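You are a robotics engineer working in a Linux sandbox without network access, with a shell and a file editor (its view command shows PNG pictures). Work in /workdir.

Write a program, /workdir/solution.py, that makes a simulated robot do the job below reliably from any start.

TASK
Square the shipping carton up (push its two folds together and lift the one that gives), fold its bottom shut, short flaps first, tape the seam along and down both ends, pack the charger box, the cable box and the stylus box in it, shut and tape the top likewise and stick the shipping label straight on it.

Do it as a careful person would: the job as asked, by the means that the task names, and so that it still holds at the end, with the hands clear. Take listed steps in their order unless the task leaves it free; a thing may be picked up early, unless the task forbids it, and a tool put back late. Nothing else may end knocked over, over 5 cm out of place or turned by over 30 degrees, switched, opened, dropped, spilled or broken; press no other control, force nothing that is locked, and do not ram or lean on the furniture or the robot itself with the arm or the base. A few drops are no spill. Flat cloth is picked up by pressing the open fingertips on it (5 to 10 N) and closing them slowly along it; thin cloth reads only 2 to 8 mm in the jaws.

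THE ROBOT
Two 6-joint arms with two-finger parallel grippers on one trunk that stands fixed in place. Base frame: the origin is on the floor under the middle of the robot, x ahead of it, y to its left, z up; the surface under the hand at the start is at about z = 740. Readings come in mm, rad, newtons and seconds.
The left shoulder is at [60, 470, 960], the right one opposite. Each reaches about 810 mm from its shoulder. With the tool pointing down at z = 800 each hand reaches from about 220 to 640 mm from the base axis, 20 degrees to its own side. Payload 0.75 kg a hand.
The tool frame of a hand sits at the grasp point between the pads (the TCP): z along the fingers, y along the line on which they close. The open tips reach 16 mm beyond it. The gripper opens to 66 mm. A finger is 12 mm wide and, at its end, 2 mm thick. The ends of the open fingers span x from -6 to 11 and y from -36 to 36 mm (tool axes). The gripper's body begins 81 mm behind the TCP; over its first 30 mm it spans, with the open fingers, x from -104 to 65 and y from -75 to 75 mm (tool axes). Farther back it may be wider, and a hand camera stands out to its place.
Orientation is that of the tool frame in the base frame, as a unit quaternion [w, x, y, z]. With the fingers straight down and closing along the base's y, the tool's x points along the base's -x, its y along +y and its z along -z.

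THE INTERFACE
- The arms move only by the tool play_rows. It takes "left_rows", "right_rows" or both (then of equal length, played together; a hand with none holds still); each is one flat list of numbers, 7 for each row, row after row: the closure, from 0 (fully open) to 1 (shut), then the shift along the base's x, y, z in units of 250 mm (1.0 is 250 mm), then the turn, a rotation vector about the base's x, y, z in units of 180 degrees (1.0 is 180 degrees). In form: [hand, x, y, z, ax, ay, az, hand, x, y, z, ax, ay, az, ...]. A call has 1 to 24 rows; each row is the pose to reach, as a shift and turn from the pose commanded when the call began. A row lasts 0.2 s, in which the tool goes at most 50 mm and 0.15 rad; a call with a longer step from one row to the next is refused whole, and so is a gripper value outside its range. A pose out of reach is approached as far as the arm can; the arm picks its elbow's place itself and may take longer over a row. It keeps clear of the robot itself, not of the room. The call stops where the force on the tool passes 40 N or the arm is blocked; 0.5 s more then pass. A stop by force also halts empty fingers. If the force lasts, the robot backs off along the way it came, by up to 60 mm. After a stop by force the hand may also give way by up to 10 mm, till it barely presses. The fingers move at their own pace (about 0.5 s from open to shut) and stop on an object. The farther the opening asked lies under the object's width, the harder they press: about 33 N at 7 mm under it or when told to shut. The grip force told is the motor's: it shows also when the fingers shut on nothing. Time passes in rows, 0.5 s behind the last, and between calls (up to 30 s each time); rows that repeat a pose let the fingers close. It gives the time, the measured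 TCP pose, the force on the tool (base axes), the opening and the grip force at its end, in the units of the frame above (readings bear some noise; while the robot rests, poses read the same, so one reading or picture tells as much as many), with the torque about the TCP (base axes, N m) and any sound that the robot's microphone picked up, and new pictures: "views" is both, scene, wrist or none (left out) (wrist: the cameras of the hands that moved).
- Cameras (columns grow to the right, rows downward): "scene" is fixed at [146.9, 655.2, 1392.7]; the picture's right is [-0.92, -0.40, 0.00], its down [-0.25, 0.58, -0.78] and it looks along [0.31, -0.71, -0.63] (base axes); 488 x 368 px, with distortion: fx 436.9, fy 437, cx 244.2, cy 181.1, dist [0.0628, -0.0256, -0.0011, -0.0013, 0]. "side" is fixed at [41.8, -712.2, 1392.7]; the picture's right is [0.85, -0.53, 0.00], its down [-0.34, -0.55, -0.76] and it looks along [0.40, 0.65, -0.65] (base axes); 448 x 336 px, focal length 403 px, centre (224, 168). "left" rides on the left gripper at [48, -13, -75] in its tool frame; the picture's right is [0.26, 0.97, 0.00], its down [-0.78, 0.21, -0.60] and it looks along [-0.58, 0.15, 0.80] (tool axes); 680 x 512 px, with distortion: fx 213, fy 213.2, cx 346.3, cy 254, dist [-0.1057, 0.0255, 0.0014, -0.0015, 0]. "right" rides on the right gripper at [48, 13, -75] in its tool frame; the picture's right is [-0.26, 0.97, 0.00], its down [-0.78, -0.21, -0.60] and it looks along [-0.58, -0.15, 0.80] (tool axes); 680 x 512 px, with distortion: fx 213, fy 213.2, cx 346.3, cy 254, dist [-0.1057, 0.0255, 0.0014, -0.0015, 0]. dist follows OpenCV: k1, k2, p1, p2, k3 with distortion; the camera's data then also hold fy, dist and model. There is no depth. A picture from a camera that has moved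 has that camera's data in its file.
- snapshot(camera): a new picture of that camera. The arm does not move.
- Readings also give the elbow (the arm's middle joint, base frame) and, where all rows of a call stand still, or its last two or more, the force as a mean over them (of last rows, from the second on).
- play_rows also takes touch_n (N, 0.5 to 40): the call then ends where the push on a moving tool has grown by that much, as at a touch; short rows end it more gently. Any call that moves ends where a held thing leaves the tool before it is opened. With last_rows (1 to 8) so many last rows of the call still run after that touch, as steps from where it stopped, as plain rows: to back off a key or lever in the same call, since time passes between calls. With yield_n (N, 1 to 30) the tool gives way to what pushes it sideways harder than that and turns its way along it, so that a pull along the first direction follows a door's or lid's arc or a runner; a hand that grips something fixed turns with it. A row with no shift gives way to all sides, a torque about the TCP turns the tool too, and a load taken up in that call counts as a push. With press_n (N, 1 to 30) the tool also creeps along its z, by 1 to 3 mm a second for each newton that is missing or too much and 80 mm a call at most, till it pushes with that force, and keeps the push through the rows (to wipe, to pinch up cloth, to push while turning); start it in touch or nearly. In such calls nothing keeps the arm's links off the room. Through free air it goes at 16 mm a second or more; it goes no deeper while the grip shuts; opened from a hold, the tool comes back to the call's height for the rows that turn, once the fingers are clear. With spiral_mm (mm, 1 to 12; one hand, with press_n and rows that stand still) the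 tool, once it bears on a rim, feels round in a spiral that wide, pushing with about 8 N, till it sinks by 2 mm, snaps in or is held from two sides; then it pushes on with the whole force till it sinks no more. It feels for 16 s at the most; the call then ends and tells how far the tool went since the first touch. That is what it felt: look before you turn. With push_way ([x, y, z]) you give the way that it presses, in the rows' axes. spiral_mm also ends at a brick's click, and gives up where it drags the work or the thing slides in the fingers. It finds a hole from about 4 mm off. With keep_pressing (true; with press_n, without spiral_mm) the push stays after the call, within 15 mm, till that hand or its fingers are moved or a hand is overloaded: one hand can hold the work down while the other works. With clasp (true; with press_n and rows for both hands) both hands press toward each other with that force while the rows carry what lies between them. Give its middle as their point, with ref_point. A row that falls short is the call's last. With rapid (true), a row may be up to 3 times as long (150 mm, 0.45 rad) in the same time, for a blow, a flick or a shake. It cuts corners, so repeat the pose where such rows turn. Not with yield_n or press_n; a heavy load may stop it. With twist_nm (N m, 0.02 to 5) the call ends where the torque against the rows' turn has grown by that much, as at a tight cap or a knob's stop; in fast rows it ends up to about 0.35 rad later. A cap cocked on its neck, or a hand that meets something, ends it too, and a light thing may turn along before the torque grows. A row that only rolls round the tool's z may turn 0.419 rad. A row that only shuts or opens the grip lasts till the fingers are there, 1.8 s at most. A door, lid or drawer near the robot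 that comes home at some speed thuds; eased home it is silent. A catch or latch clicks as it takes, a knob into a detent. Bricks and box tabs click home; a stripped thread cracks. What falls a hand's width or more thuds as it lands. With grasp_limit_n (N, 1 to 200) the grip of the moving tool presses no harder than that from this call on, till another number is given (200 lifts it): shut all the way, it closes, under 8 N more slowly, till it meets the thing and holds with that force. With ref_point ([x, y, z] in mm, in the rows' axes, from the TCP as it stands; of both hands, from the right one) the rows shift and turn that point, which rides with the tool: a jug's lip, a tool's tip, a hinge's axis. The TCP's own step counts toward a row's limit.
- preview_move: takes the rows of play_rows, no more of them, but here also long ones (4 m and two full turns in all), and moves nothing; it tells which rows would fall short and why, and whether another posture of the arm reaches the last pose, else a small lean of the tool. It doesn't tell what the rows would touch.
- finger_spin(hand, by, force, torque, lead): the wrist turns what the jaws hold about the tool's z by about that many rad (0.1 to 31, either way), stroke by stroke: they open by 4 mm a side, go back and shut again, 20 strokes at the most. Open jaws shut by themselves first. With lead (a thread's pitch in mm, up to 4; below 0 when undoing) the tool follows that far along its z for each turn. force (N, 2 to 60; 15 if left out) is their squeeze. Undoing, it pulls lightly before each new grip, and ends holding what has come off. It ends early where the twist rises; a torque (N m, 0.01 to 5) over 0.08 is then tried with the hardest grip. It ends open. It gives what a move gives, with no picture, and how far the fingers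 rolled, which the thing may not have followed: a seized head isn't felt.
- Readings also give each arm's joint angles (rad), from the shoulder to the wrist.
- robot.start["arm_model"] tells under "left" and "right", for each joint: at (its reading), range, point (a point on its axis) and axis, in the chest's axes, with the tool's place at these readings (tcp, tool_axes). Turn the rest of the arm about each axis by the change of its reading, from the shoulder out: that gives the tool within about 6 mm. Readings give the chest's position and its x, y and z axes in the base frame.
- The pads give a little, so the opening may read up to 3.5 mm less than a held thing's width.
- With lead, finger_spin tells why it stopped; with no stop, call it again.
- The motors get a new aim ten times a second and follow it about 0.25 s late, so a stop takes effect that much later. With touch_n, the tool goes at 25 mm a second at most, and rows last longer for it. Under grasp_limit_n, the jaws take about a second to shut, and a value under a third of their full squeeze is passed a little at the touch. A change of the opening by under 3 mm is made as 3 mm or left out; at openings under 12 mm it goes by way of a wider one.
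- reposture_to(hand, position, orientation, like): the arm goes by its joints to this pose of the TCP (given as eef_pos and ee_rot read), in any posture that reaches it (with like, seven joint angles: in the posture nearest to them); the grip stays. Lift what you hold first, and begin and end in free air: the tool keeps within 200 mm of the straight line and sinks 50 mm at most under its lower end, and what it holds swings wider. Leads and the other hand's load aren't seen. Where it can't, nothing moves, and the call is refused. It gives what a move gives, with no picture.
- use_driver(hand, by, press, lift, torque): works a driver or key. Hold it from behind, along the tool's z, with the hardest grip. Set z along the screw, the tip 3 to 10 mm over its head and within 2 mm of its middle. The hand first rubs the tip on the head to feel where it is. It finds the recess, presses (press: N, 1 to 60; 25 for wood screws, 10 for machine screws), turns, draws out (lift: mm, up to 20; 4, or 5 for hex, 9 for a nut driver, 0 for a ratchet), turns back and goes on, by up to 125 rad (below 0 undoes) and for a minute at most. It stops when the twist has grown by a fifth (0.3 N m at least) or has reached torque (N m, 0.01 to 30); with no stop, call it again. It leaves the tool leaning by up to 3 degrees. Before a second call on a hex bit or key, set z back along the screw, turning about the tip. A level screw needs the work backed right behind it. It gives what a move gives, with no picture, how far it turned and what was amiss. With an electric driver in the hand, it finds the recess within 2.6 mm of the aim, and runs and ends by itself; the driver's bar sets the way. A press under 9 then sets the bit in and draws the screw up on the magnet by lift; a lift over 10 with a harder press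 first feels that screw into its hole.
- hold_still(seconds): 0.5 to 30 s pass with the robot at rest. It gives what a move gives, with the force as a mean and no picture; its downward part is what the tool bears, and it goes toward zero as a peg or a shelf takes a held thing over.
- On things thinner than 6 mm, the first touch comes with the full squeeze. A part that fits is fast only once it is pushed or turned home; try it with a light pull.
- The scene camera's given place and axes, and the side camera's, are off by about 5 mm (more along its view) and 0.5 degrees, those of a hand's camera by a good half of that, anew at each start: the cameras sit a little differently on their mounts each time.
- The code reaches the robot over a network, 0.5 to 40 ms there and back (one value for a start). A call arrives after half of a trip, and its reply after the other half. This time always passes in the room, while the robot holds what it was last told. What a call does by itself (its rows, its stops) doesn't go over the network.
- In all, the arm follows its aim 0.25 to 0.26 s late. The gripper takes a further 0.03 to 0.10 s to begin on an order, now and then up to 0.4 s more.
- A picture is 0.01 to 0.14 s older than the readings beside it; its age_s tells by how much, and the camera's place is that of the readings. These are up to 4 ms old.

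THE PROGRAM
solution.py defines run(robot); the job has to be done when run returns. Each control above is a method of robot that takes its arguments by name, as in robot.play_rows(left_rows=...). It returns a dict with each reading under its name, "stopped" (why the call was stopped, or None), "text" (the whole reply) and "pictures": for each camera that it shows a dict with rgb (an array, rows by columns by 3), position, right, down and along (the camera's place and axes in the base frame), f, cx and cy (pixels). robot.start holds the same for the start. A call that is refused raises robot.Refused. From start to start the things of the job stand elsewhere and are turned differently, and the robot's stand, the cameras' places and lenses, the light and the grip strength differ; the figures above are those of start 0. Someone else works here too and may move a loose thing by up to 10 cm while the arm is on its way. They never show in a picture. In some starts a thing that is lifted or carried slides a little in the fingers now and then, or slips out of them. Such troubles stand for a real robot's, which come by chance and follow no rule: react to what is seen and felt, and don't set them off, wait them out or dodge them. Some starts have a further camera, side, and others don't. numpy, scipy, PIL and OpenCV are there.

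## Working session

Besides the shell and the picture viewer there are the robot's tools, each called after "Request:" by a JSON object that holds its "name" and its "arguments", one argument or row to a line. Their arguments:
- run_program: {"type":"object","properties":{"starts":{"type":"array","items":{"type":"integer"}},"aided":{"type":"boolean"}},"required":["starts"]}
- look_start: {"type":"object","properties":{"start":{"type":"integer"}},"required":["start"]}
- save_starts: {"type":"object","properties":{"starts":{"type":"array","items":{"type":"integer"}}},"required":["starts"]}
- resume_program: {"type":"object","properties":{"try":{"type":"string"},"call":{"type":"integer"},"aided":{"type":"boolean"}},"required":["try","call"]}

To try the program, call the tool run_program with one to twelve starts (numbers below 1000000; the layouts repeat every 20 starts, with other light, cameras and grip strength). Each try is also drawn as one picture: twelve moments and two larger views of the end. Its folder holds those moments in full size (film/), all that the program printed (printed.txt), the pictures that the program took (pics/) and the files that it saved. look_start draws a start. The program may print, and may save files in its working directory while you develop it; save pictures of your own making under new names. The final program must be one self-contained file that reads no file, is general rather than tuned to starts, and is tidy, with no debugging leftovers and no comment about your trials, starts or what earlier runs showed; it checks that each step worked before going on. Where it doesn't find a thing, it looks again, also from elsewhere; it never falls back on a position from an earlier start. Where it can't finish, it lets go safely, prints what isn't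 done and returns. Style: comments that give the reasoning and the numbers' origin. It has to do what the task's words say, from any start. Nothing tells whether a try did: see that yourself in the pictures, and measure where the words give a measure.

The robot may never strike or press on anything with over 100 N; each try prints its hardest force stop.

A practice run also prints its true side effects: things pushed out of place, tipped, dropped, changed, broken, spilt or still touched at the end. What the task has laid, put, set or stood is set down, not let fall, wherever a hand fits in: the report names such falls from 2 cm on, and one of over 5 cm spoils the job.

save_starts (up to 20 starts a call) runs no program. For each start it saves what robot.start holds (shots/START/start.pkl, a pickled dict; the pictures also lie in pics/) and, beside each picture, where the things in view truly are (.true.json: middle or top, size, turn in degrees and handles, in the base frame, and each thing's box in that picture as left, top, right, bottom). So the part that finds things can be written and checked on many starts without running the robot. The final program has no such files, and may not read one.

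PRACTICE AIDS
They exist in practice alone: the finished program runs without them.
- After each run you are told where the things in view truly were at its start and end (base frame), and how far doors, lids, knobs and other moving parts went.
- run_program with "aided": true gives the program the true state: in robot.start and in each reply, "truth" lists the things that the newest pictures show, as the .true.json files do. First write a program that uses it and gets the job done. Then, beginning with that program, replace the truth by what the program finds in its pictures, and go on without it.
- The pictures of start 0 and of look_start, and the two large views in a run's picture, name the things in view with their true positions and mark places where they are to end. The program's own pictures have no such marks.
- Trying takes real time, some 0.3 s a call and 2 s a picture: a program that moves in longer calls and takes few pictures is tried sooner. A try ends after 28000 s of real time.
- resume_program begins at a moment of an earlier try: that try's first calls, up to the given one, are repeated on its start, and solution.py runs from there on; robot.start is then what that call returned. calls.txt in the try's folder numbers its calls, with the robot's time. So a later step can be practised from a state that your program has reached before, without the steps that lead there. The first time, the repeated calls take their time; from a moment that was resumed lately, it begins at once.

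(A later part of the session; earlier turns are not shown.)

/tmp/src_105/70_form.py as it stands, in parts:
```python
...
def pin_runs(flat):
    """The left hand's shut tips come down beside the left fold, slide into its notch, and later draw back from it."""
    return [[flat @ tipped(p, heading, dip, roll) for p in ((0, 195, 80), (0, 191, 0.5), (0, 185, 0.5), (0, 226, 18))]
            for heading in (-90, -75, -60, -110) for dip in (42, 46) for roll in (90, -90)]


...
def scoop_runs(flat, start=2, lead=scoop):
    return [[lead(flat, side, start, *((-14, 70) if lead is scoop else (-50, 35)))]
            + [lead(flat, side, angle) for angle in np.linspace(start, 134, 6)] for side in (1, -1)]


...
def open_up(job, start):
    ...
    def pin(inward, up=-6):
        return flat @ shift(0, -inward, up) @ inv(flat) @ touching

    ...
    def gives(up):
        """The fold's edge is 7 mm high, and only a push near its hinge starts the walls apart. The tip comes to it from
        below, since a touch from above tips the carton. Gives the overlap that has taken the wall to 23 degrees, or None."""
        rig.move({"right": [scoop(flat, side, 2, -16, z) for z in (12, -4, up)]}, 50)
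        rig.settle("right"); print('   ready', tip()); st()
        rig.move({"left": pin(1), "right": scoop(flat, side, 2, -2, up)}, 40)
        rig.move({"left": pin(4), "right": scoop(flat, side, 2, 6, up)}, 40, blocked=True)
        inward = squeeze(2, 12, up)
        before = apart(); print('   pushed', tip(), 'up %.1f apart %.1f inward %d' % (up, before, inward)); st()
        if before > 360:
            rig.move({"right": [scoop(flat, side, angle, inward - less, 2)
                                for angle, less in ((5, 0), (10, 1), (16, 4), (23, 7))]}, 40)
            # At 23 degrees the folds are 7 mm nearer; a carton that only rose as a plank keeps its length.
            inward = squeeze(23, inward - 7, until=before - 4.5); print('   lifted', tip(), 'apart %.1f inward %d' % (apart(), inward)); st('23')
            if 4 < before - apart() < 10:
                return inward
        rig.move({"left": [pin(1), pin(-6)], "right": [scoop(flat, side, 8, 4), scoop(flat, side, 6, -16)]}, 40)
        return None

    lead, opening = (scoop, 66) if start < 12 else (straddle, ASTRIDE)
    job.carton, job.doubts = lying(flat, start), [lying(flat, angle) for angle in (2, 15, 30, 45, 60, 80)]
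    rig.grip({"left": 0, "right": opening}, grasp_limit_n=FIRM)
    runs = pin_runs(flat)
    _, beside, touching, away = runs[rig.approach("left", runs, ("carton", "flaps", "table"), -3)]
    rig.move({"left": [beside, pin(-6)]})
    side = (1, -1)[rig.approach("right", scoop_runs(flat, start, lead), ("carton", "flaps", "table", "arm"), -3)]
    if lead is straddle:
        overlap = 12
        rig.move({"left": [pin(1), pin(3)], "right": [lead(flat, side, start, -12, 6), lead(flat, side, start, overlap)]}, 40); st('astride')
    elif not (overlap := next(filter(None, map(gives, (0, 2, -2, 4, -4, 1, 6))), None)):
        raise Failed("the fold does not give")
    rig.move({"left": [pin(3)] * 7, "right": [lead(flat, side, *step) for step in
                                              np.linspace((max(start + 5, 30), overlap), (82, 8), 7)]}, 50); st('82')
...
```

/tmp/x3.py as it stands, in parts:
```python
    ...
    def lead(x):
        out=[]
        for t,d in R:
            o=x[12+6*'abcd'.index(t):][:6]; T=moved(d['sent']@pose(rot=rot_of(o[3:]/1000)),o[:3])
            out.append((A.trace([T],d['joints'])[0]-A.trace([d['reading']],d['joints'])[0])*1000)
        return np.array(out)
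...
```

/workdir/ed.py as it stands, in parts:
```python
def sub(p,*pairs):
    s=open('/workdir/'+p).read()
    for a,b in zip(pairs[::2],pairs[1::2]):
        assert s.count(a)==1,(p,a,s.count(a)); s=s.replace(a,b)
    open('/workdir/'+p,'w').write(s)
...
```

```bash
cd /workdir && cat src/20_motion.py && cat mock.py | head -80
```

```text
# ----------------------------------------------------------------------- arms
# The readings come from the motors. What truly holds differs from them by a fixed offset in each
# joint and a shift of the arm's foot, and the hand's camera sits a little off its place. All poses
# in the task's steps are true ones; Arm converts.

ROW_UNITS = vec(250, 250, 250, np.pi, np.pi, np.pi)
STICTION = vec(3, 10, 7.5, 4, 4, 3) / 1000       # rad that each joint trails its command, measured
SAG = vec(0, 67, 15, 85, 85, 0) / 1e6            # rad for each mm of lever, measured
NO_LOAD = np.zeros((0, 4))


class Arm:
    def __init__(self, hand):
        self.hand = hand
        self.error = np.zeros(15)     # joint offsets (6), shift of the foot (3), camera mount (6)
        self.friction = STICTION
        self.opening = 66.0
        self.load = NO_LOAD           # balls round what the hand holds, in the tool frame

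    def read(self, reply):
        w, x, y, z = reply[self.hand + "_ee_rot"]
        self.reading = pose(reply[self.hand + "_eef_pos"], Rotation.from_quat([x, y, z, w]).as_matrix())
        self.joints = np.array(reply[self.hand + "_joint angles"])[[0, 1, 3, 4, 5, 6]]
        self.force = np.array(reply[self.hand + "_force"])
        self.width = reply[self.hand + "_opening"]

    def forget(self):
        """At the start and after a stop the rows count from the command that holds the arm where it is."""
        self.q, self.way = self.joints, np.zeros(6)
        self.sent = self.command(self.q)

    def true(self, q, error=None):
        error = self.error if error is None else error
        return moved(forward(self.hand, q + error[:6]), error[6:9])

    @property
    def tool(self):
        """Where the tool truly is."""
        return self.true(self.joints) @ inv(forward(self.hand, self.joints)) @ self.reading

    @property
    def goal(self):
        """Where the tool was last told to be."""
        return self.true(self.q)

    def solve(self, tool, flip):
        return inverse(self.hand, moved(tool, -self.error[6:9]), flip) - self.error[:6]

    def trace(self, poses, q):
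        """Joint angles along the poses, going on from q; angles run on past their limits."""
        path = []
        for tool in poses:
            both = [self.solve(tool, flip) for flip in (False, True)]
            both = [q + wrap(b - q, 2 * np.pi) for b in both]
            q = min(both, key=lambda b: np.abs(b - q).sum())
            path.append(q)

    def command(self, q, blocked=False, trim=0):
        """The pose to ask for so that the joints, which trail and sag, come to q; blocked ones do not turn."""
        if not blocked:
            self.way = np.clip(self.way + (q - self.q) / 0.002, -1, 1)
        self.q = q
        # Sag and the shoulder's friction grow with the lever (mm) of the weight beyond each joint.
        tool, axes, points = chain(self.hand, q)
        middles = np.tile((points[3] + tool[:3, 3]) / 2, (6, 1))
        middles[1] = 0.35 * points[2] + 0.4 * points[3] + 0.25 * tool[:3, 3]
        lever = (np.cross(middles - points, -EZ) * axes).sum(1)
        self.friction = STICTION + vec(0, 23e-6, 0, 0, 0, 0) * np.abs(lever)
        return forward(self.hand, q + self.way * self.friction - SAG * lever + trim)

    def balls(self, q, opening=None):
        """Balls (x, y, z, radius) that cover the arm, its hand and its load."""
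        half = (self.opening if opening is None else opening) / 2
        tool, _, points = chain(self.hand, q + self.error[:6])
        fingers = [(x, s * (half + y), z, r) for s in (-1, 1) for x, y, z, r in FINGER]
        local = np.vstack([fingers, BODY, (48, 13 * SIDE[self.hand], -80, 21), self.load])
        links = [points[3] + s * (points[2] - points[3]) for s in np.linspace(0, 1, 7)] + [(points[1] + points[2]) / 2]
        centres = np.vstack([at(tool, local[:, :3]), links]) + self.error[6:9]
        return np.c_[centres, np.r_[local[:, 3], 40, 40, 42, 42, 42, 45, 55, 55]]


# The gripper as balls in the tool frame, from the task sheet and from the hands' views of each other.
FINGER = [(2, 1, 12, 4), (3, 3, 0, 7), (5, 7, -18, 12), (8, 12, -42, 20), (6, 14, -68, 22)]
BODY = [(-5, y, -100, 26) for y in (-56, -28, 0, 28, 56)] + [
    (-55, 0, -108, 28), (-82, 0, -108, 27), (0, 0, -135, 40), (0, 0, -170, 40)]


def block(frame, size, centre=(0, 0, 0)):
    """An obstacle: the inverse of its pose and half its size."""
    return inv(frame @ pose(centre)), np.asarray(size, float) / 2


def clearance(balls, blocks, others=None):
    """The least gap between the balls and the blocks or the other balls."""
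    frames, halves = np.array([b[0] for b in blocks]), np.array([b[1] for b in blocks])
    out = np.abs(balls[:, :3] @ frames[:, :3, :3].transpose(0, 2, 1) + frames[:, None, :3, 3]) - halves[:, None]
    gaps = np.linalg.norm(np.maximum(out, 0), axis=2) + np.minimum(out.max(2), 0) - balls[:, 3]
    if others is None:
        return gaps.min()
    apart = np.linalg.norm(balls[:, None, :3] - others[:, :3], axis=2) - balls[:, 3:] - others[:, 3]
    return min(gaps.min(), apart.min())


def slack(path):
    """How far the joints stay from their limits, in rad."""
    return min((path - LIMITS[:, 0]).min(), (LIMITS[:, 1] - path).min())


def densify(waypoints, mm, rad):
    """Straight lines through the waypoints ({hand: poses}) in steps that all hands take together."""
    lists = list(waypoints.values())
    out = [[] for _ in lists]
    for i in range(1, len(lists[0])):
        steps = int(max(max(np.divide(gap(w[i - 1], w[i]), (mm, rad))) for w in lists)) + 1
        for rows, w in zip(out, lists):
            rows += [blend(w[i - 1], w[i], (k + 1) / steps) for k in range(steps)]
    return dict(zip(waypoints, out))


def between(a, b, rad):
    steps = int(np.abs((b - a) * (2, 2, 1.5, 1, 1, 0.7)).max() / rad) + 1
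    return [a + (b - a) * (k + 1) / steps for k in range(steps)]


def find_way(start, goal, free):
    """Joint waypoints from start to goal by two random trees that grow together (RRT-Connect)."""
    def open_line(a, b):
        return all(free(q) for q in between(a, b, 0.05))

    if open_line(start, goal):
        return [start, goal]
    random = np.random.default_rng(0)
    trees = [[[start]], [[goal]]]
    for round_ in range(1500):
        spread = vec(0.4, 0.5, 0.5, 0.6, 0.6, 0.6) * (0.5 + round_ / 150)
        target = start + (goal - start) * random.uniform(-0.1, 1.1) + random.normal(size=6) * spread
        target = np.clip(target, LIMITS[:, 0] + 0.1, LIMITS[:, 1] - 0.1)
        ends = []
        for tree in trees[::1 if round_ % 2 else -1]:
            branch = min(tree, key=lambda b: np.abs(b[-1] - target).sum())
            reached = list(itertools.takewhile(free, between(branch[-1], target, 0.05)))
            if not reached:
                break
            tree.append(branch + [reached[-1]])
            ends.append(reached[-1])
            target = reached[-1]
        if len(ends) == 2 and np.allclose(*ends):
            way = trees[0][-1] + trees[1][-1][-2::-1]
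            way = [start] + [q for a, b in zip(way, way[1:]) for q in between(a, b, 0.3)]
            short = [0]
            while short[-1] < len(way) - 1:
                short.append(next((k for k in range(len(way) - 1, short[-1] + 1, -1)
                                   if open_line(way[short[-1]], way[k])), short[-1] + 1))
            return [way[k] for k in short]
    raise Failed("no free way for the arm")


class Rig:
    """Both arms, and the things that they have to keep clear of."""

    def __init__(self, robot):
        self.robot = robot
        self.arms = {hand: Arm(hand) for hand in HANDS}
        self.fixed = {name: View(picture).camera for name, picture in robot.start["pictures"].items() if name not in HANDS}
        self.take(robot.start)
        for arm in self.arms.values():
            arm.forget()
        # The robot's platform has its top at z = 833 and its front at x = 175; commands lead the hand by up to 9 mm.
        self.things = {"table": [block(shift(400, 0, TABLE - 100), (3000, 3000, 200))],
                       "robot": [block(shift(0, 0, 815), (368, 1240, 40))]
                       + [block(pose(shoulder(h)), (190, 190, 200), (0, 0, -60)) for h in HANDS]}

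    def take(self, reply):
        self.reply = reply
        for arm in self.arms.values():
            arm.read(reply)

    def other(self, hand):
        return self.arms[HANDS[hand == "left"]]

    def blocks(self, ignore=()):
        return [b for name, group in self.things.items() if name not in ignore for b in group]

    def room(self, hand, q, ignore=(), opening=None):
        """The gap between this arm at q and all else."""
        arm, other = self.arms[hand], self.other(hand)
        room = clearance(arm.balls(q, opening)[:-2], self.blocks(ignore), None if "arm" in ignore else other.balls(other.q))
        if room < 30:
            # The robot keeps clear of its own body by its readings, errors and all.
            as_read = arm.balls(q - arm.error[:6], opening)[:-2] - np.r_[arm.error[6:9], 0]
            room = min(room, clearance(as_read, self.things["robot"]))
        return room

    def play(self, paths, rest=0, blocked=False, **options):
        """Run joint paths of equal length. False if the robot stopped on the way."""
        return self.send({hand: [self.arms[hand].command(q, blocked) for q in paths[hand]] for hand in paths}, rest, **options)

    def send(self, commands, rest=0, **options):
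        arms = [self.arms[hand] for hand in commands]
        rows = densify({arm.hand: [arm.sent] + commands[arm.hand] for arm in arms}, 48, 0.145)
        rows = {hand: poses + poses[-1:] * rest for hand, poses in rows.items()}
        for first in range(0, len(rows[arms[0].hand]), 24):
            part = {a.hand + "_rows": [float(x) for t in rows[a.hand][first:first + 24]
                                       for x in (1 - a.opening / 66, *offset(a.sent, t) / ROW_UNITS)] for a in arms}
            self.take(self.robot.play_rows(**part, **options))
            if self.reply["stopped"]:
                for arm in self.arms.values():
                    arm.forget()
                return False
            if "out of reach" in self.reply["text"]:
                # The call has ended at a pose that is not told; a move to where it is makes it known.
                for arm in arms:
                    arm.forget()
                    with contextlib.suppress(self.robot.Refused):
                        self.reposture(arm.hand, arm.joints)
                return False
            for arm in arms:
                arm.sent = rows[arm.hand][first:first + 24][-1]
        return True

    def line(self, waypoints, speed=100, rest=0, **options):
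        """Straight lines through true poses ({hand: pose or poses}), at about this speed in mm/s."""
        waypoints = {hand: [self.arms[hand].goal] + list(np.reshape(w, (-1, 4, 4))) for hand, w in waypoints.items()}
        paths = {hand: self.arms[hand].trace(poses, self.arms[hand].q)
                 for hand, poses in densify(waypoints, speed / 5, min(speed / 1200, 0.12)).items()}
        if min(slack(path) for path in paths.values()) < -0.01:
            raise Failed("a move lies out of the arm's reach")
        while not self.play(paths, rest, **options):
            # Card that comes free from between open jaws stops a call too, but is no loss: the line goes on from there.
            hand = next((h for h in paths if "(%s hand): the held thing left" % h in str(self.reply["stopped"])), None)
            if not hand or self.arms[hand].opening == 0 or len(paths[hand]) == 1:
                return False
            done = min(np.abs(paths[hand] - self.arms[hand].joints).sum(1).argmin() + 1, len(paths[hand]) - 1)
            paths = {h: path[done:] for h, path in paths.items()}
        return True

    def settle(self, *hands, within=1.5, tries=3):
        """Take out what the joints still lack; only for hands that touch nothing."""
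        for _ in range(tries):
            commands = {}
            for arm in (a for a in map(self.arms.get, hands) if gap(a.tool, a.goal)[0] > within):
                # Friction swallows small reversals, so a joint that went too far backs off and comes the same way again.
                q, lack = arm.q, arm.q - arm.trace([arm.tool], arm.q)[0]
                again = (np.abs(lack) > 0.001) & (lack * arm.way < np.abs(lack))
                back = arm.command(q - np.where(arm.way < 0, -0.005, 0.005) * again, trim=lack)
                commands[arm.hand] = [back] * 3 + [arm.command(q, trim=lack)]
            if not commands or not self.send(commands):
                return
            # Rows are relative, so counting from the plain command keeps the correction for later moves.
            for arm in map(self.arms.get, commands):
                arm.sent = arm.command(arm.q)

    def insist(self, *hands):
        """Ask once more for what soft joints under load have not given."""
        arms = [self.arms[hand] for hand in hands]
        self.move({a.hand: moved(a.goal, np.clip(a.goal[:3, 3] - a.tool[:3, 3], -18, 18)) for a in arms}, 60)

    def grip(self, openings, rest=0, **options):
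        for hand, opening in openings.items():
            self.arms[hand].opening = opening
        return self.play({hand: [self.arms[hand].q] for hand in openings}, rest, **options)

    def rate(self, hand, poses, ignore=(), opening=None, enough=15):
        """The better wrist posture for a run of poses: (merit, first joint angles, least gap)."""
        arm = self.arms[hand]
        poses = [poses[0]] + densify({hand: poses}, 25, 0.15)[hand]
        best = (-np.inf, None, -np.inf)
        for flip in (False, True):
            path = arm.trace(poses, arm.solve(poses[0], flip))
            spare = slack(path)
            if spare < 0.03 or np.abs(path[:, 4]).min() < 0.12:
                continue
            gap_ = min(self.room(hand, q, ignore, opening) for q in path)
            # A straight wrist swings round fast, so it costs merit, as do joints near their ends.
            swing = np.abs(np.diff(path[:, 3])).max(initial=0)
            merit = (min(gap_, enough) + 30 * min(spare, 0.25) - 60 * max(swing - 0.25, 0)
                     - 0.5 * np.abs(path[0] - arm.q).sum() - 2 * max(np.abs(path[:, 3]).max() - 1.6, 0))
            best = max(best, (merit, path[0], gap_), key=lambda b: b[0])
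        return best

    def best(self, hand, runs, ignore=(), opening=None, enough=15):
        """Of several runs of poses the best one's number, its first joint angles and its least gap."""
        rated = [self.rate(hand, run, ignore, opening, enough) for run in runs]
        k = max(range(len(runs)), key=lambda k: rated[k][0])
        return k, rated[k][1], rated[k][2]

    def approach(self, hand, runs, ignore=(), least=0, opening=None):
        """Go to where the best of the runs begins; gives its number."""
        k, q, gap_ = self.best(hand, runs, ignore, opening)
        print("   approach", hand, k, "of", len(runs), "gap %.0f" % gap_, q)
        if gap_ < least:
            raise Failed("the %s hand has no room" % hand)
        self.travel(hand, q)
        self.settle(hand)
        return k

    def move(self, waypoints, speed=100, rest=0, **options):
        """A line that nothing should stop."""
        if not self.line(waypoints, speed, rest, **options):
            raise Failed("a move was stopped (%s)" % (self.reply["stopped"] or "out of reach"))

    def travel(self, hand, goal, ignore=(), margin=30):
        """Go to joint angles, or to a pose, round all that is known to stand in the way."""
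        arm = self.arms[hand]
        if np.ndim(goal) == 2:
            goal = self.rate(hand, [goal], ignore)[1]
            if goal is None:
                raise Failed("a place lies out of the arm's reach")
        if np.abs(goal - arm.q).max() < 0.01:
            return
        ends = [(arm.true(q), self.room(hand, q, ignore)) for q in (arm.q, goal)]

        def free(q):
            # The margin narrows toward an end that is itself close to something.
            tool = arm.true(q)
            need = min(margin, *(gap_ - 2 + 0.15 * gap(tool, end)[0] for end, gap_ in ends))
            return self.room(hand, q, ignore) >= need

        way = find_way(arm.q, goal, free)
        path = [q for a, b in zip(way, way[1:]) for q in between(a, b, 0.11)]
        # Poses do not tell the wrist which way to bend on from straight; there it goes by its joints.
        straight = ndimage.binary_dilation([abs(q[4]) < 0.15 for q in path])
        for by_joints, run in itertools.groupby(zip(straight, path), key=lambda s: s[0]):
            run = [q for _, q in run]
            if not (all(self.reposture(hand, q) for q in run[::-6][::-1]) if by_joints else self.play({hand: run})):
                raise Failed("the %s arm did not get through" % hand)

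    def reposture(self, hand, q):
        arm, tool = self.arms[hand], forward(hand, q)
        x, y, z, w = Rotation.from_matrix(tool[:3, :3]).as_quat()
        self.take(self.robot.reposture_to(hand=hand, position=tool[:3, 3].tolist(), orientation=[w, x, y, z],
                                          like=np.insert(q, 2, 0).tolist()))
        for stopped in self.arms.values() if self.reply["stopped"] else [arm]:
            stopped.forget()
        arm.sent = arm.reading
        return not self.reply["stopped"]
"offline kinematic dry run: python3 mock.py [layouts]"
import glob,pickle,json,sys,time,io,contextlib,traceback
src=''.join(open(f).read() for f in sorted(glob.glob('/workdir/src/*.py')))
src=src.replace('if before > 360:','if True:').replace('if 4 < before - apart() < 10:','if True:').replace('arm.width < 12','False')
open('/tmp/mocksrc.py','w').write(src); exec(compile(src,'/tmp/mocksrc.py','exec'))
np.set_printoptions(precision=1,suppress=True,linewidth=200)
def things(s): return pickle.load(open('/workdir/layouts.pkl','rb'))[s]
class Bot:
    n=0
    def hold_still(s,**k): pass
def send(self,commands,rest=0,**o):
    self.robot.n+=1
    for h in commands:
        a=self.arms[h]; a.joints=a.q; a.reading=forward(h,a.q); a.width=a.opening
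        r=self.room(h,a.q,('carton','flaps','worked flaps','table','gun','label','feeder',*BOXES))
        if r<WORST[0]: B=a.balls(a.q)[:-2]; WORST[:]=r,h,['%s:%d'%(f.name,f.lineno) for f in traceback.extract_stack() if f.name[0]!='<'][:-4][-3:]+[n for n,b in self.things.items() if b and abs(clearance(B,b)-r)<.01]
    self.reply={'stopped':None,'heard':'rip snap'}; return True
def reposture(self,h,q):
    a=self.arms[h]; a.joints=a.q=q; a.reading=forward(h,q); return True
Rig.send=send; Rig.reposture=reposture; Rig.settle=lambda *a,**k:None
WORST=[99]
nop=lambda *a,**k:None
st=cs=watch_gun=watch_label=look_round=look=record=nop
def sight_gun(job): return True
def fit_held_label(v,p): return np.eye(4),1
def sight_stuck_label(job):
    sight_carton(job); return None if 'label' in job.rig.things else inv(job.carton.frame)@over_carton(job,0,0)
def tp(T,n): t=T[n]; return flat_pose(t['centre'][0],t['centre'][1],t['yaw'],t['centre'][2])
def sight_box(*a): return True
def find_box(job,box): job.put_inside(box)
shade=nop
def sight_flat(job): park(job.rig,'left'); gaze(job.rig,'right',job.flat[:3,3],(0,20),(80,),330,(0,180))
def sight_carton(job,hands=HANDS): carton_views(job,hands); job.doubts=[]
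def tape_gaps(job,v):
    if not job.carton.taped: job.m=0
    if job.m==1: job.m=2; return vec(50,60)
    return vec(*([-50,60],0,[-50,-60],[])[job.m])
_ls=lay_strip
def lay_strip(job): _ls(job); job.m+=1
def sight_hold(job):
    l=LEAN-8*job.carton.turned+DL; set_hold(job,inv(raised(np.eye(4),90,l))@turn(EY,90,(150,0,-29)))
def sight_label_end(*a): return True
def sight_label(job):
    gaze(job.rig,'left',job.label[:3,3],(-20,-50),(65,),170,(0,180,90,-90))
import os; DL=float(os.environ.get("DL",0))
EDGES=[(249,444),(189,348),(198,396),(288,390),(198,396),(243,387),(291,300),(198,300),(186,393),(177,342),(249,348),(174,396),(243,339),(200,350),(192,495),(177,345),(294,300),(294,291),(291,396),(189,393)]
def setup(s):
    T=things(s); R=Bot(); R.start=pickle.load(open(f'/workdir/shots/{s}/start.pkl','rb')); g=Rig(R); job=Job(g)
    F=tp(T,'shipping carton')@turn(EZ,90)@shift(0,-74,0); F[2,3]=TABLE; job.lay_flat(F)
    for b in job.boxes.values(): job.put(b,tp(T,b.name))
    job.put_gun(tp(T,'red tape gun')@shift(0,2,0)); job.gun_place=job.gun; job.put_label(tp(T,'shipping label')@turn(EZ,90))
    F=tp(T,'leaflet'); F[2,3]=TABLE; job.put_leaflet(F)
    job.front,job.left_edge=EDGES[s]
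    for h in HANDS: park(g,h)
    return job
if __name__=='__main__':
  for s in map(int,sys.argv[1:]) if sys.argv[1:] else range(20):
    out=io.StringIO(); t=time.time(); msg='ok'; name='setup'; W=[]
    with contextlib.redirect_stdout(out):
        try:
            job=setup(s)
            for name,f in STEPS[1:]:
                WORST[:]=[99]; print('==',name); f(job)
                if WORST[0]<8: W.append('%s %.0f %s %s'%(name,*WORST))
        except Exception as e: msg='%s: %r in %s'%(name,e,[f.name for f in traceback.extract_tb(e.__traceback__)][1:]); traceback.print_exc(file=sys.stdout)
    open('/tmp/mock%d.txt'%s,'w').write(out.getvalue())
    print(s,'%.0fs'%(time.time()-t),msg,W,flush=True)
def why(g,hand,run,ignore=()):
    a=g.arms[hand]; P=[run[0]]+densify({hand:run},25,.15)[hand]; out=[]
    for flip in (False,True):
        path=a.trace(P,a.solve(P[0],flip)); S=np.minimum(path-LIMITS[:,0],LIMITS[:,1]-path); i,j=np.unravel_index(S.argmin(),S.shape)
        G={n:[clearance(a.balls(q)[:-2],b) for q in path] for n,b in g.things.items() if b and n not in ignore}; n=min(G,key=lambda n:min(G[n]))
        out.append((min(S.min()*100,min(G[n])),'j%d %.2f@%d w%.2f %s %.0f@%d/%d'%(j,S.min(),i,np.abs(path[:,4]).min(),n,min(G[n]),np.argmin(G[n]),len(path))))
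    return max(out)
```

```bash
cd /workdir && grep -h "^site" /tmp/mock{0..19}.txt | cat -n > /tmp/rooms_before.txt; cat /tmp/rooms_before.txt; python3 - <<'E'
import sys; sys.path.insert(0,'/workdir')
from ed import sub
p='/workdir/src/70_form.py'
sub(p,"((0, 195, 80), (0, 191, 0.5), (0, 185, 0.5), (0, 226, 18))","((0, 203, 80), (0, 199, 0.5), (0, 185, 0.5), (0, 226, 18))")
sub(p,'[pin(1), pin(-6)], "right"','[pin(1), pin(-14)], "right"')
sub(p,'[beside, pin(-6)]','[beside, pin(-14)]')
sub(p,"""    return [[lead(flat, side, start, *((-14, 70) if lead is scoop else (-50, 35)))]
            + [lead(flat, side, angle) for angle in np.linspace(start, 134, 6)] for side in (1, -1)]""",
"""    way_in = ((-14, 70), (-16, 0)) if lead is scoop else ((-50, 35),)
    return [[lead(flat, side, start, *step) for step in way_in]
            + [lead(flat, side, angle) for angle in np.linspace(start, 134, 6)] for side in (1, -1)]""")
E
time ./mk20; grep -h "^site" /tmp/mock{0..19}.txt | cat -n
```

```text
     1	site [ 385. -212.] flat [ 372.4 -184. ] -2.0000000000000027 place [ 372.4 -184. ] -2.0000000000000027 7.926875817990663
     2	site [ 385. -212.] flat [ 319.7 -298. ] -1.0000000000000016 place [ 319.7 -298. ] -1.0000000000000016 7.926875817990663
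     3	site [ 385. -212.] flat [ 383.2 -283.8] 3.999999999999993 place [ 360. -270.] 3.999999999999993 3.88550025210327
     4	site [ 398. -212.] flat [ 427.9 -250. ] -19.0 place [ 430. -270.] -10.0 3.1512515286049965
     5	site [ 385. -212.] flat [ 375. -249.] 0.0 place [ 360. -270.] 0.0 2.107133973313424
     6	site [ 385. -212.] flat [ 462.9 -249.1] 22.999999999999993 place [ 420. -230.] 10.0 5.85984133039355
     7	site [ 401. -212.] flat [ 475. -349.] 0.0 place [ 400. -350.] 0.0 7.897397152478497
     8	site [ 385. -212.] flat [ 427.2 -343.5] 14.999999999999996 place [ 370. -370.] 0.0 4.040348286560402
     9	site [ 385. -212.] flat [ 348.3 -228.1] 25.0 place [ 320. -290.] -10.0 -1.6290249825500496
    10	site [ 385. -212.] flat [ 336.3 -312.6] -6.000000000000009 place [ 320. -350.] -6.000000000000009 -0.6995539485756694
    11	site [ 385. -212.] flat [ 465.5 -224.1] 37.000000000000014 place [ 400. -230.] 10.0 4.0601717671340225
    12	site [ 385. -212.] flat [ 315.4 -314.4] 12.000000000000004 place [ 330. -350.] 0.0 3.2994141620655455
    13	site [ 385. -212.] flat [ 442.2 -330.9] -10.000000000000002 place [ 420. -330.] 0.0 3.458690487526354
    14	site [ 385. -212.] flat [ 425. -249.] 0.0 place [ 420. -270.] 0.0 4.038415175407643
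    15	site [ 385. -212.] flat [ 421.4 -165. ] -2.0000000000000027 place [ 380. -170.] -2.0000000000000027 2.9108933277937012
    16	site [ 385. -212.] flat [ 372.1 -329.4] -18.0 place [ 340. -350.] -10.0 3.8978341206084295
    17	site [ 404. -212.] flat [ 484.7 -350.3] -7.999999999999998 place [ 430. -310.] -7.999999999999997 4.682849073512013
    18	site [ 404. -212.] flat [ 475. -349.] 0.0 place [ 420. -270.] 10.0 2.7824600542570437
    19	site [ 401. -212.] flat [ 475. -249.] 0.0 place [ 450. -270.] 0.0 11.087327320460588
    20	site [ 385. -212.] flat [ 401. -206.] 0.0 place [ 390. -250.] 0.0 2.1644445247630895
0 11s ok ["standing it up 8 right ['stand_up:1865', 'robot']"]
1 11s ok ["squaring the carton 6 left ['clear_away:1630', 'put_aside:1619', 'carry:1575', 'robot']", "standing it up 8 right ['stand_up:1865', 'robot']"]
2 16s ok ["standing it up 8 right ['stand_up:1865', 'robot']"]
3 11s ok []
4 14s ok ["squaring the carton 7 left ['clear_away:1630', 'put_aside:1619', 'carry:1575', 'robot']", "standing it up 8 right ['stand_up:1865', 'robot']"]
5 16s ok []
6 14s ok []
7 15s ok ["standing it up 7 right ['stand_up:1865', 'robot']"]
8 16s ok ["standing it up 8 right ['stand_up:1865', 'robot']", "packing 2 left ['pack:1665', 'put_aside:1619', 'carry:1575', 'robot']"]
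9 24s ok ["standing it up 8 right ['stand_up:1865', 'robot']"]
10 17s ok []
11 15s ok ["squaring the carton 1 left ['square:2655', 'open_up:1840', 'robot']", "labelling 6 left ['stick_label:2510', 'lay_label:2496', 'robot']"]
12 16s ok []
13 12s ok []
14 14s ok ["standing it up 8 right ['stand_up:1865', 'robot']", "packing 3 right ['pack:1665', 'carry:1575', 'robot']"]
15 18s ok ["standing it up 8 right ['stand_up:1865', 'robot']", "labelling 3 left ['stick_label:2510', 'lay_label:2496', 'robot']"]
16 13s ok []
17 24s ok ["standing it up 5 right ['stand_up:1864', 'robot']"]
18 12s ok []
19 13s ok ["standing it up 8 right ['stand_up:1865', 'robot']", "packing 8 right ['pack:1665', 'carry:1575', 'robot']"]
     1	site [ 385. -212.] flat [ 372.4 -184. ] -2.0000000000000027 place [ 372.4 -184. ] -2.0000000000000027 7.926875817990663
     2	site [ 385. -212.] flat [ 319.7 -298. ] -1.0000000000000016 place [ 319.7 -298. ] -1.0000000000000016 7.926875817990663
     3	site [ 385. -212.] flat [ 383.2 -283.8] 3.999999999999993 place [ 360. -270.] 3.999999999999993 3.88550025210327
     4	site [ 398. -212.] flat [ 427.9 -250. ] -19.0 place [ 430. -270.] -10.0 3.1512515286049965
     5	site [ 385. -212.] flat [ 375. -249.] 0.0 place [ 360. -270.] 0.0 2.107133973313424
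     6	site [ 385. -212.] flat [ 462.9 -249.1] 22.999999999999993 place [ 420. -230.] 10.0 5.85984133039355
     7	site [ 401. -212.] flat [ 475. -349.] 0.0 place [ 400. -350.] 0.0 7.897397152478497
     8	site [ 385. -212.] flat [ 427.2 -343.5] 14.999999999999996 place [ 370. -370.] 0.0 4.040348286560402
     9	site [ 385. -212.] flat [ 348.3 -228.1] 25.0 place [ 320. -290.] -10.0 -1.6290249825500496
    10	site [ 385. -212.] flat [ 336.3 -312.6] -6.000000000000009 place [ 320. -350.] -6.000000000000009 -0.6995539485756694
    11	site [ 385. -212.] flat [ 465.5 -224.1] 37.000000000000014 place [ 400. -230.] 10.0 4.0601717671340225
    12	site [ 385. -212.] flat [ 315.4 -314.4] 12.000000000000004 place [ 330. -350.] 0.0 3.2994141620655455
    13	site [ 385. -212.] flat [ 442.2 -330.9] -10.000000000000002 place [ 420. -330.] 0.0 3.458690487526354
    14	site [ 385. -212.] flat [ 425. -249.] 0.0 place [ 420. -270.] 0.0 4.038415175407643
    15	site [ 385. -212.] flat [ 421.4 -165. ] -2.0000000000000027 place [ 380. -170.] -2.0000000000000027 2.9108933277937012
    16	site [ 385. -212.] flat [ 372.1 -329.4] -18.0 place [ 340. -350.] -10.0 3.8978341206084295
    17	site [ 404. -212.] flat [ 484.7 -350.3] -7.999999999999998 place [ 430. -310.] -7.999999999999997 4.682849073512013
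    18	site [ 404. -212.] flat [ 475. -349.] 0.0 place [ 420. -270.] 10.0 2.7824600542570437
    19	site [ 401. -212.] flat [ 475. -249.] 0.0 place [ 450. -270.] 0.0 11.087327320460588
    20	site [ 385. -212.] flat [ 401. -206.] 0.0 place [ 390. -250.] 0.0 2.1644445247630895Traceback (most recent call last):
  File "<stdin>", line 4, in <module>
  File "/workdir/ed.py", line 2, in sub
    s=open('/workdir/'+p).read()
      ~~~~^^^^^^^^^^^^^^^
FileNotFoundError: [Errno 2] No such file or directory: '/workdir//workdir/src/70_form.py'

real	2m35.525s
user	4m57.777s
sys	0m0.140s
```

```bash
cd /workdir && python3 - <<'E'
import sys; sys.path.insert(0,'/workdir')
from ed import sub
p='src/70_form.py'
sub(p,"((0, 195, 80), (0, 191, 0.5), (0, 185, 0.5), (0, 226, 18))","((0, 203, 80), (0, 199, 0.5), (0, 185, 0.5), (0, 226, 18))")
sub(p,'[pin(1), pin(-6)], "right"','[pin(1), pin(-14)], "right"')
sub(p,'[beside, pin(-6)]','[beside, pin(-14)]')
sub(p,"""    return [[lead(flat, side, start, *((-14, 70) if lead is scoop else (-50, 35)))]
            + [lead(flat, side, angle) for angle in np.linspace(start, 134, 6)] for side in (1, -1)]""",
"""    way_in = ((-14, 70), (-16, 0)) if lead is scoop else ((-50, 35),)
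    return [[lead(flat, side, start, *step) for step in way_in]
            + [lead(flat, side, angle) for angle in np.linspace(start, 134, 6)] for side in (1, -1)]""")
E
diff /tmp/src_105/70_form.py src/70_form.py; time ./mk20; grep -h "^site" /tmp/mock{0..19}.txt | cat -n
```

```text
16c16
<     return [[flat @ tipped(p, heading, dip, roll) for p in ((0, 195, 80), (0, 191, 0.5), (0, 185, 0.5), (0, 226, 18))]
---
>     return [[flat @ tipped(p, heading, dip, roll) for p in ((0, 203, 80), (0, 199, 0.5), (0, 185, 0.5), (0, 226, 18))]
42c42,43
<     return [[lead(flat, side, start, *((-14, 70) if lead is scoop else (-50, 35)))]
---
>     way_in = ((-14, 70), (-16, 0)) if lead is scoop else ((-50, 35),)
>     return [[lead(flat, side, start, *step) for step in way_in]
153c154
<         rig.move({"left": [pin(1), pin(-6)], "right": [scoop(flat, side, 8, 4), scoop(flat, side, 6, -16)]}, 40)
---
>         rig.move({"left": [pin(1), pin(-14)], "right": [scoop(flat, side, 8, 4), scoop(flat, side, 6, -16)]}, 40)
161c162
<     rig.move({"left": [beside, pin(-6)]})
---
>     rig.move({"left": [beside, pin(-14)]})
0 11s ok ["standing it up 8 right ['stand_up:1866', 'robot']"]
1 11s ok ["squaring the carton 6 left ['clear_away:1630', 'put_aside:1619', 'carry:1575', 'robot']", "standing it up 8 right ['stand_up:1866', 'robot']"]
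2 18s ok ["standing it up 8 right ['stand_up:1866', 'robot']"]
3 12s ok []
4 13s ok ["squaring the carton 7 left ['clear_away:1630', 'put_aside:1619', 'carry:1575', 'robot']", "standing it up 8 right ['stand_up:1866', 'robot']"]
5 15s ok []
6 14s ok []
7 15s ok ["standing it up 7 right ['stand_up:1866', 'robot']"]
8 16s ok ["standing it up 8 right ['stand_up:1866', 'robot']", "packing 2 left ['pack:1665', 'put_aside:1619', 'carry:1575', 'robot']"]
9 23s ok ["standing it up 8 right ['stand_up:1866', 'robot']"]
10 18s ok []
11 15s ok ["squaring the carton 1 left ['square:2656', 'open_up:1841', 'robot']", "labelling 6 left ['stick_label:2511', 'lay_label:2497', 'robot']"]
12 17s ok ["standing it up 8 right ['stand_up:1866', 'robot']"]
13 13s ok []
14 19s ok ["standing it up 8 right ['stand_up:1866', 'robot']"]
15 18s ok ["standing it up 8 right ['stand_up:1866', 'robot']", "labelling 3 left ['stick_label:2511', 'lay_label:2497', 'robot']"]
16 13s ok []
17 24s ok ["standing it up 5 right ['stand_up:1865', 'robot']"]
18 11s ok []
19 12s ok ["standing it up 8 right ['stand_up:1866', 'robot']", "packing 8 right ['pack:1665', 'carry:1575', 'robot']"]
     1	site [ 385. -212.] flat [ 372.4 -184. ] -2.0000000000000027 place [ 372.4 -184. ] -2.0000000000000027 7.926875817990663
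     2	site [ 385. -212.] flat [ 319.7 -298. ] -1.0000000000000016 place [ 319.7 -298. ] -1.0000000000000016 7.926875817990663
     3	site [ 385. -212.] flat [ 383.2 -283.8] 3.999999999999993 place [ 350. -270.] 3.999999999999993 2.6692057114819114
     4	site [ 398. -212.] flat [ 427.9 -250. ] -19.0 place [ 430. -270.] -10.0 3.1512515286049965
     5	site [ 385. -212.] flat [ 375. -249.] 0.0 place [ 360. -270.] 0.0 2.1071339733134806
     6	site [ 385. -212.] flat [ 462.9 -249.1] 22.999999999999993 place [ 430. -210.] 10.0 2.7352980457196523
     7	site [ 401. -212.] flat [ 475. -349.] 0.0 place [ 400. -350.] 0.0 7.897397152478497
     8	site [ 385. -212.] flat [ 427.2 -343.5] 14.999999999999996 place [ 370. -370.] 0.0 4.040348286560402
     9	site [ 385. -212.] flat [ 348.3 -228.1] 25.0 place [ 320. -290.] -10.0 -1.6290249825500496
    10	site [ 385. -212.] flat [ 336.3 -312.6] -6.000000000000009 place [ 320. -370.] -10.0 -2.3639769581801318
    11	site [ 385. -212.] flat [ 465.5 -224.1] 37.000000000000014 place [ 400. -230.] 10.0 4.0601717671340225
    12	site [ 385. -212.] flat [ 315.4 -314.4] 12.000000000000004 place [ 330. -350.] 0.0 3.2994141620655455
    13	site [ 385. -212.] flat [ 442.2 -330.9] -10.000000000000002 place [ 390. -330.] -10.0 2.0496340985271075
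    14	site [ 385. -212.] flat [ 425. -249.] 0.0 place [ 410. -270.] 0.0 6.648577600328544
    15	site [ 385. -212.] flat [ 421.4 -165. ] -2.0000000000000027 place [ 360. -170.] -2.0000000000000027 5.3894469162101615
    16	site [ 385. -212.] flat [ 372.1 -329.4] -18.0 place [ 340. -350.] -10.0 3.8978341206087492
    17	site [ 404. -212.] flat [ 484.7 -350.3] -7.999999999999998 place [ 430. -310.] -7.999999999999997 4.68284907351206
    18	site [ 404. -212.] flat [ 475. -349.] 0.0 place [ 420. -270.] 10.0 2.7824600542570437
    19	site [ 401. -212.] flat [ 475. -249.] 0.0 place [ 450. -270.] 0.0 11.087327320460588
    20	site [ 385. -212.] flat [ 401. -206.] 0.0 place [ 390. -250.] 0.0 2.1644445247630895
real	2m43.096s
user	5m8.502s
sys	0m0.166s
```

```bash
cd /workdir && ./go 3
```

```text
(no output)
```

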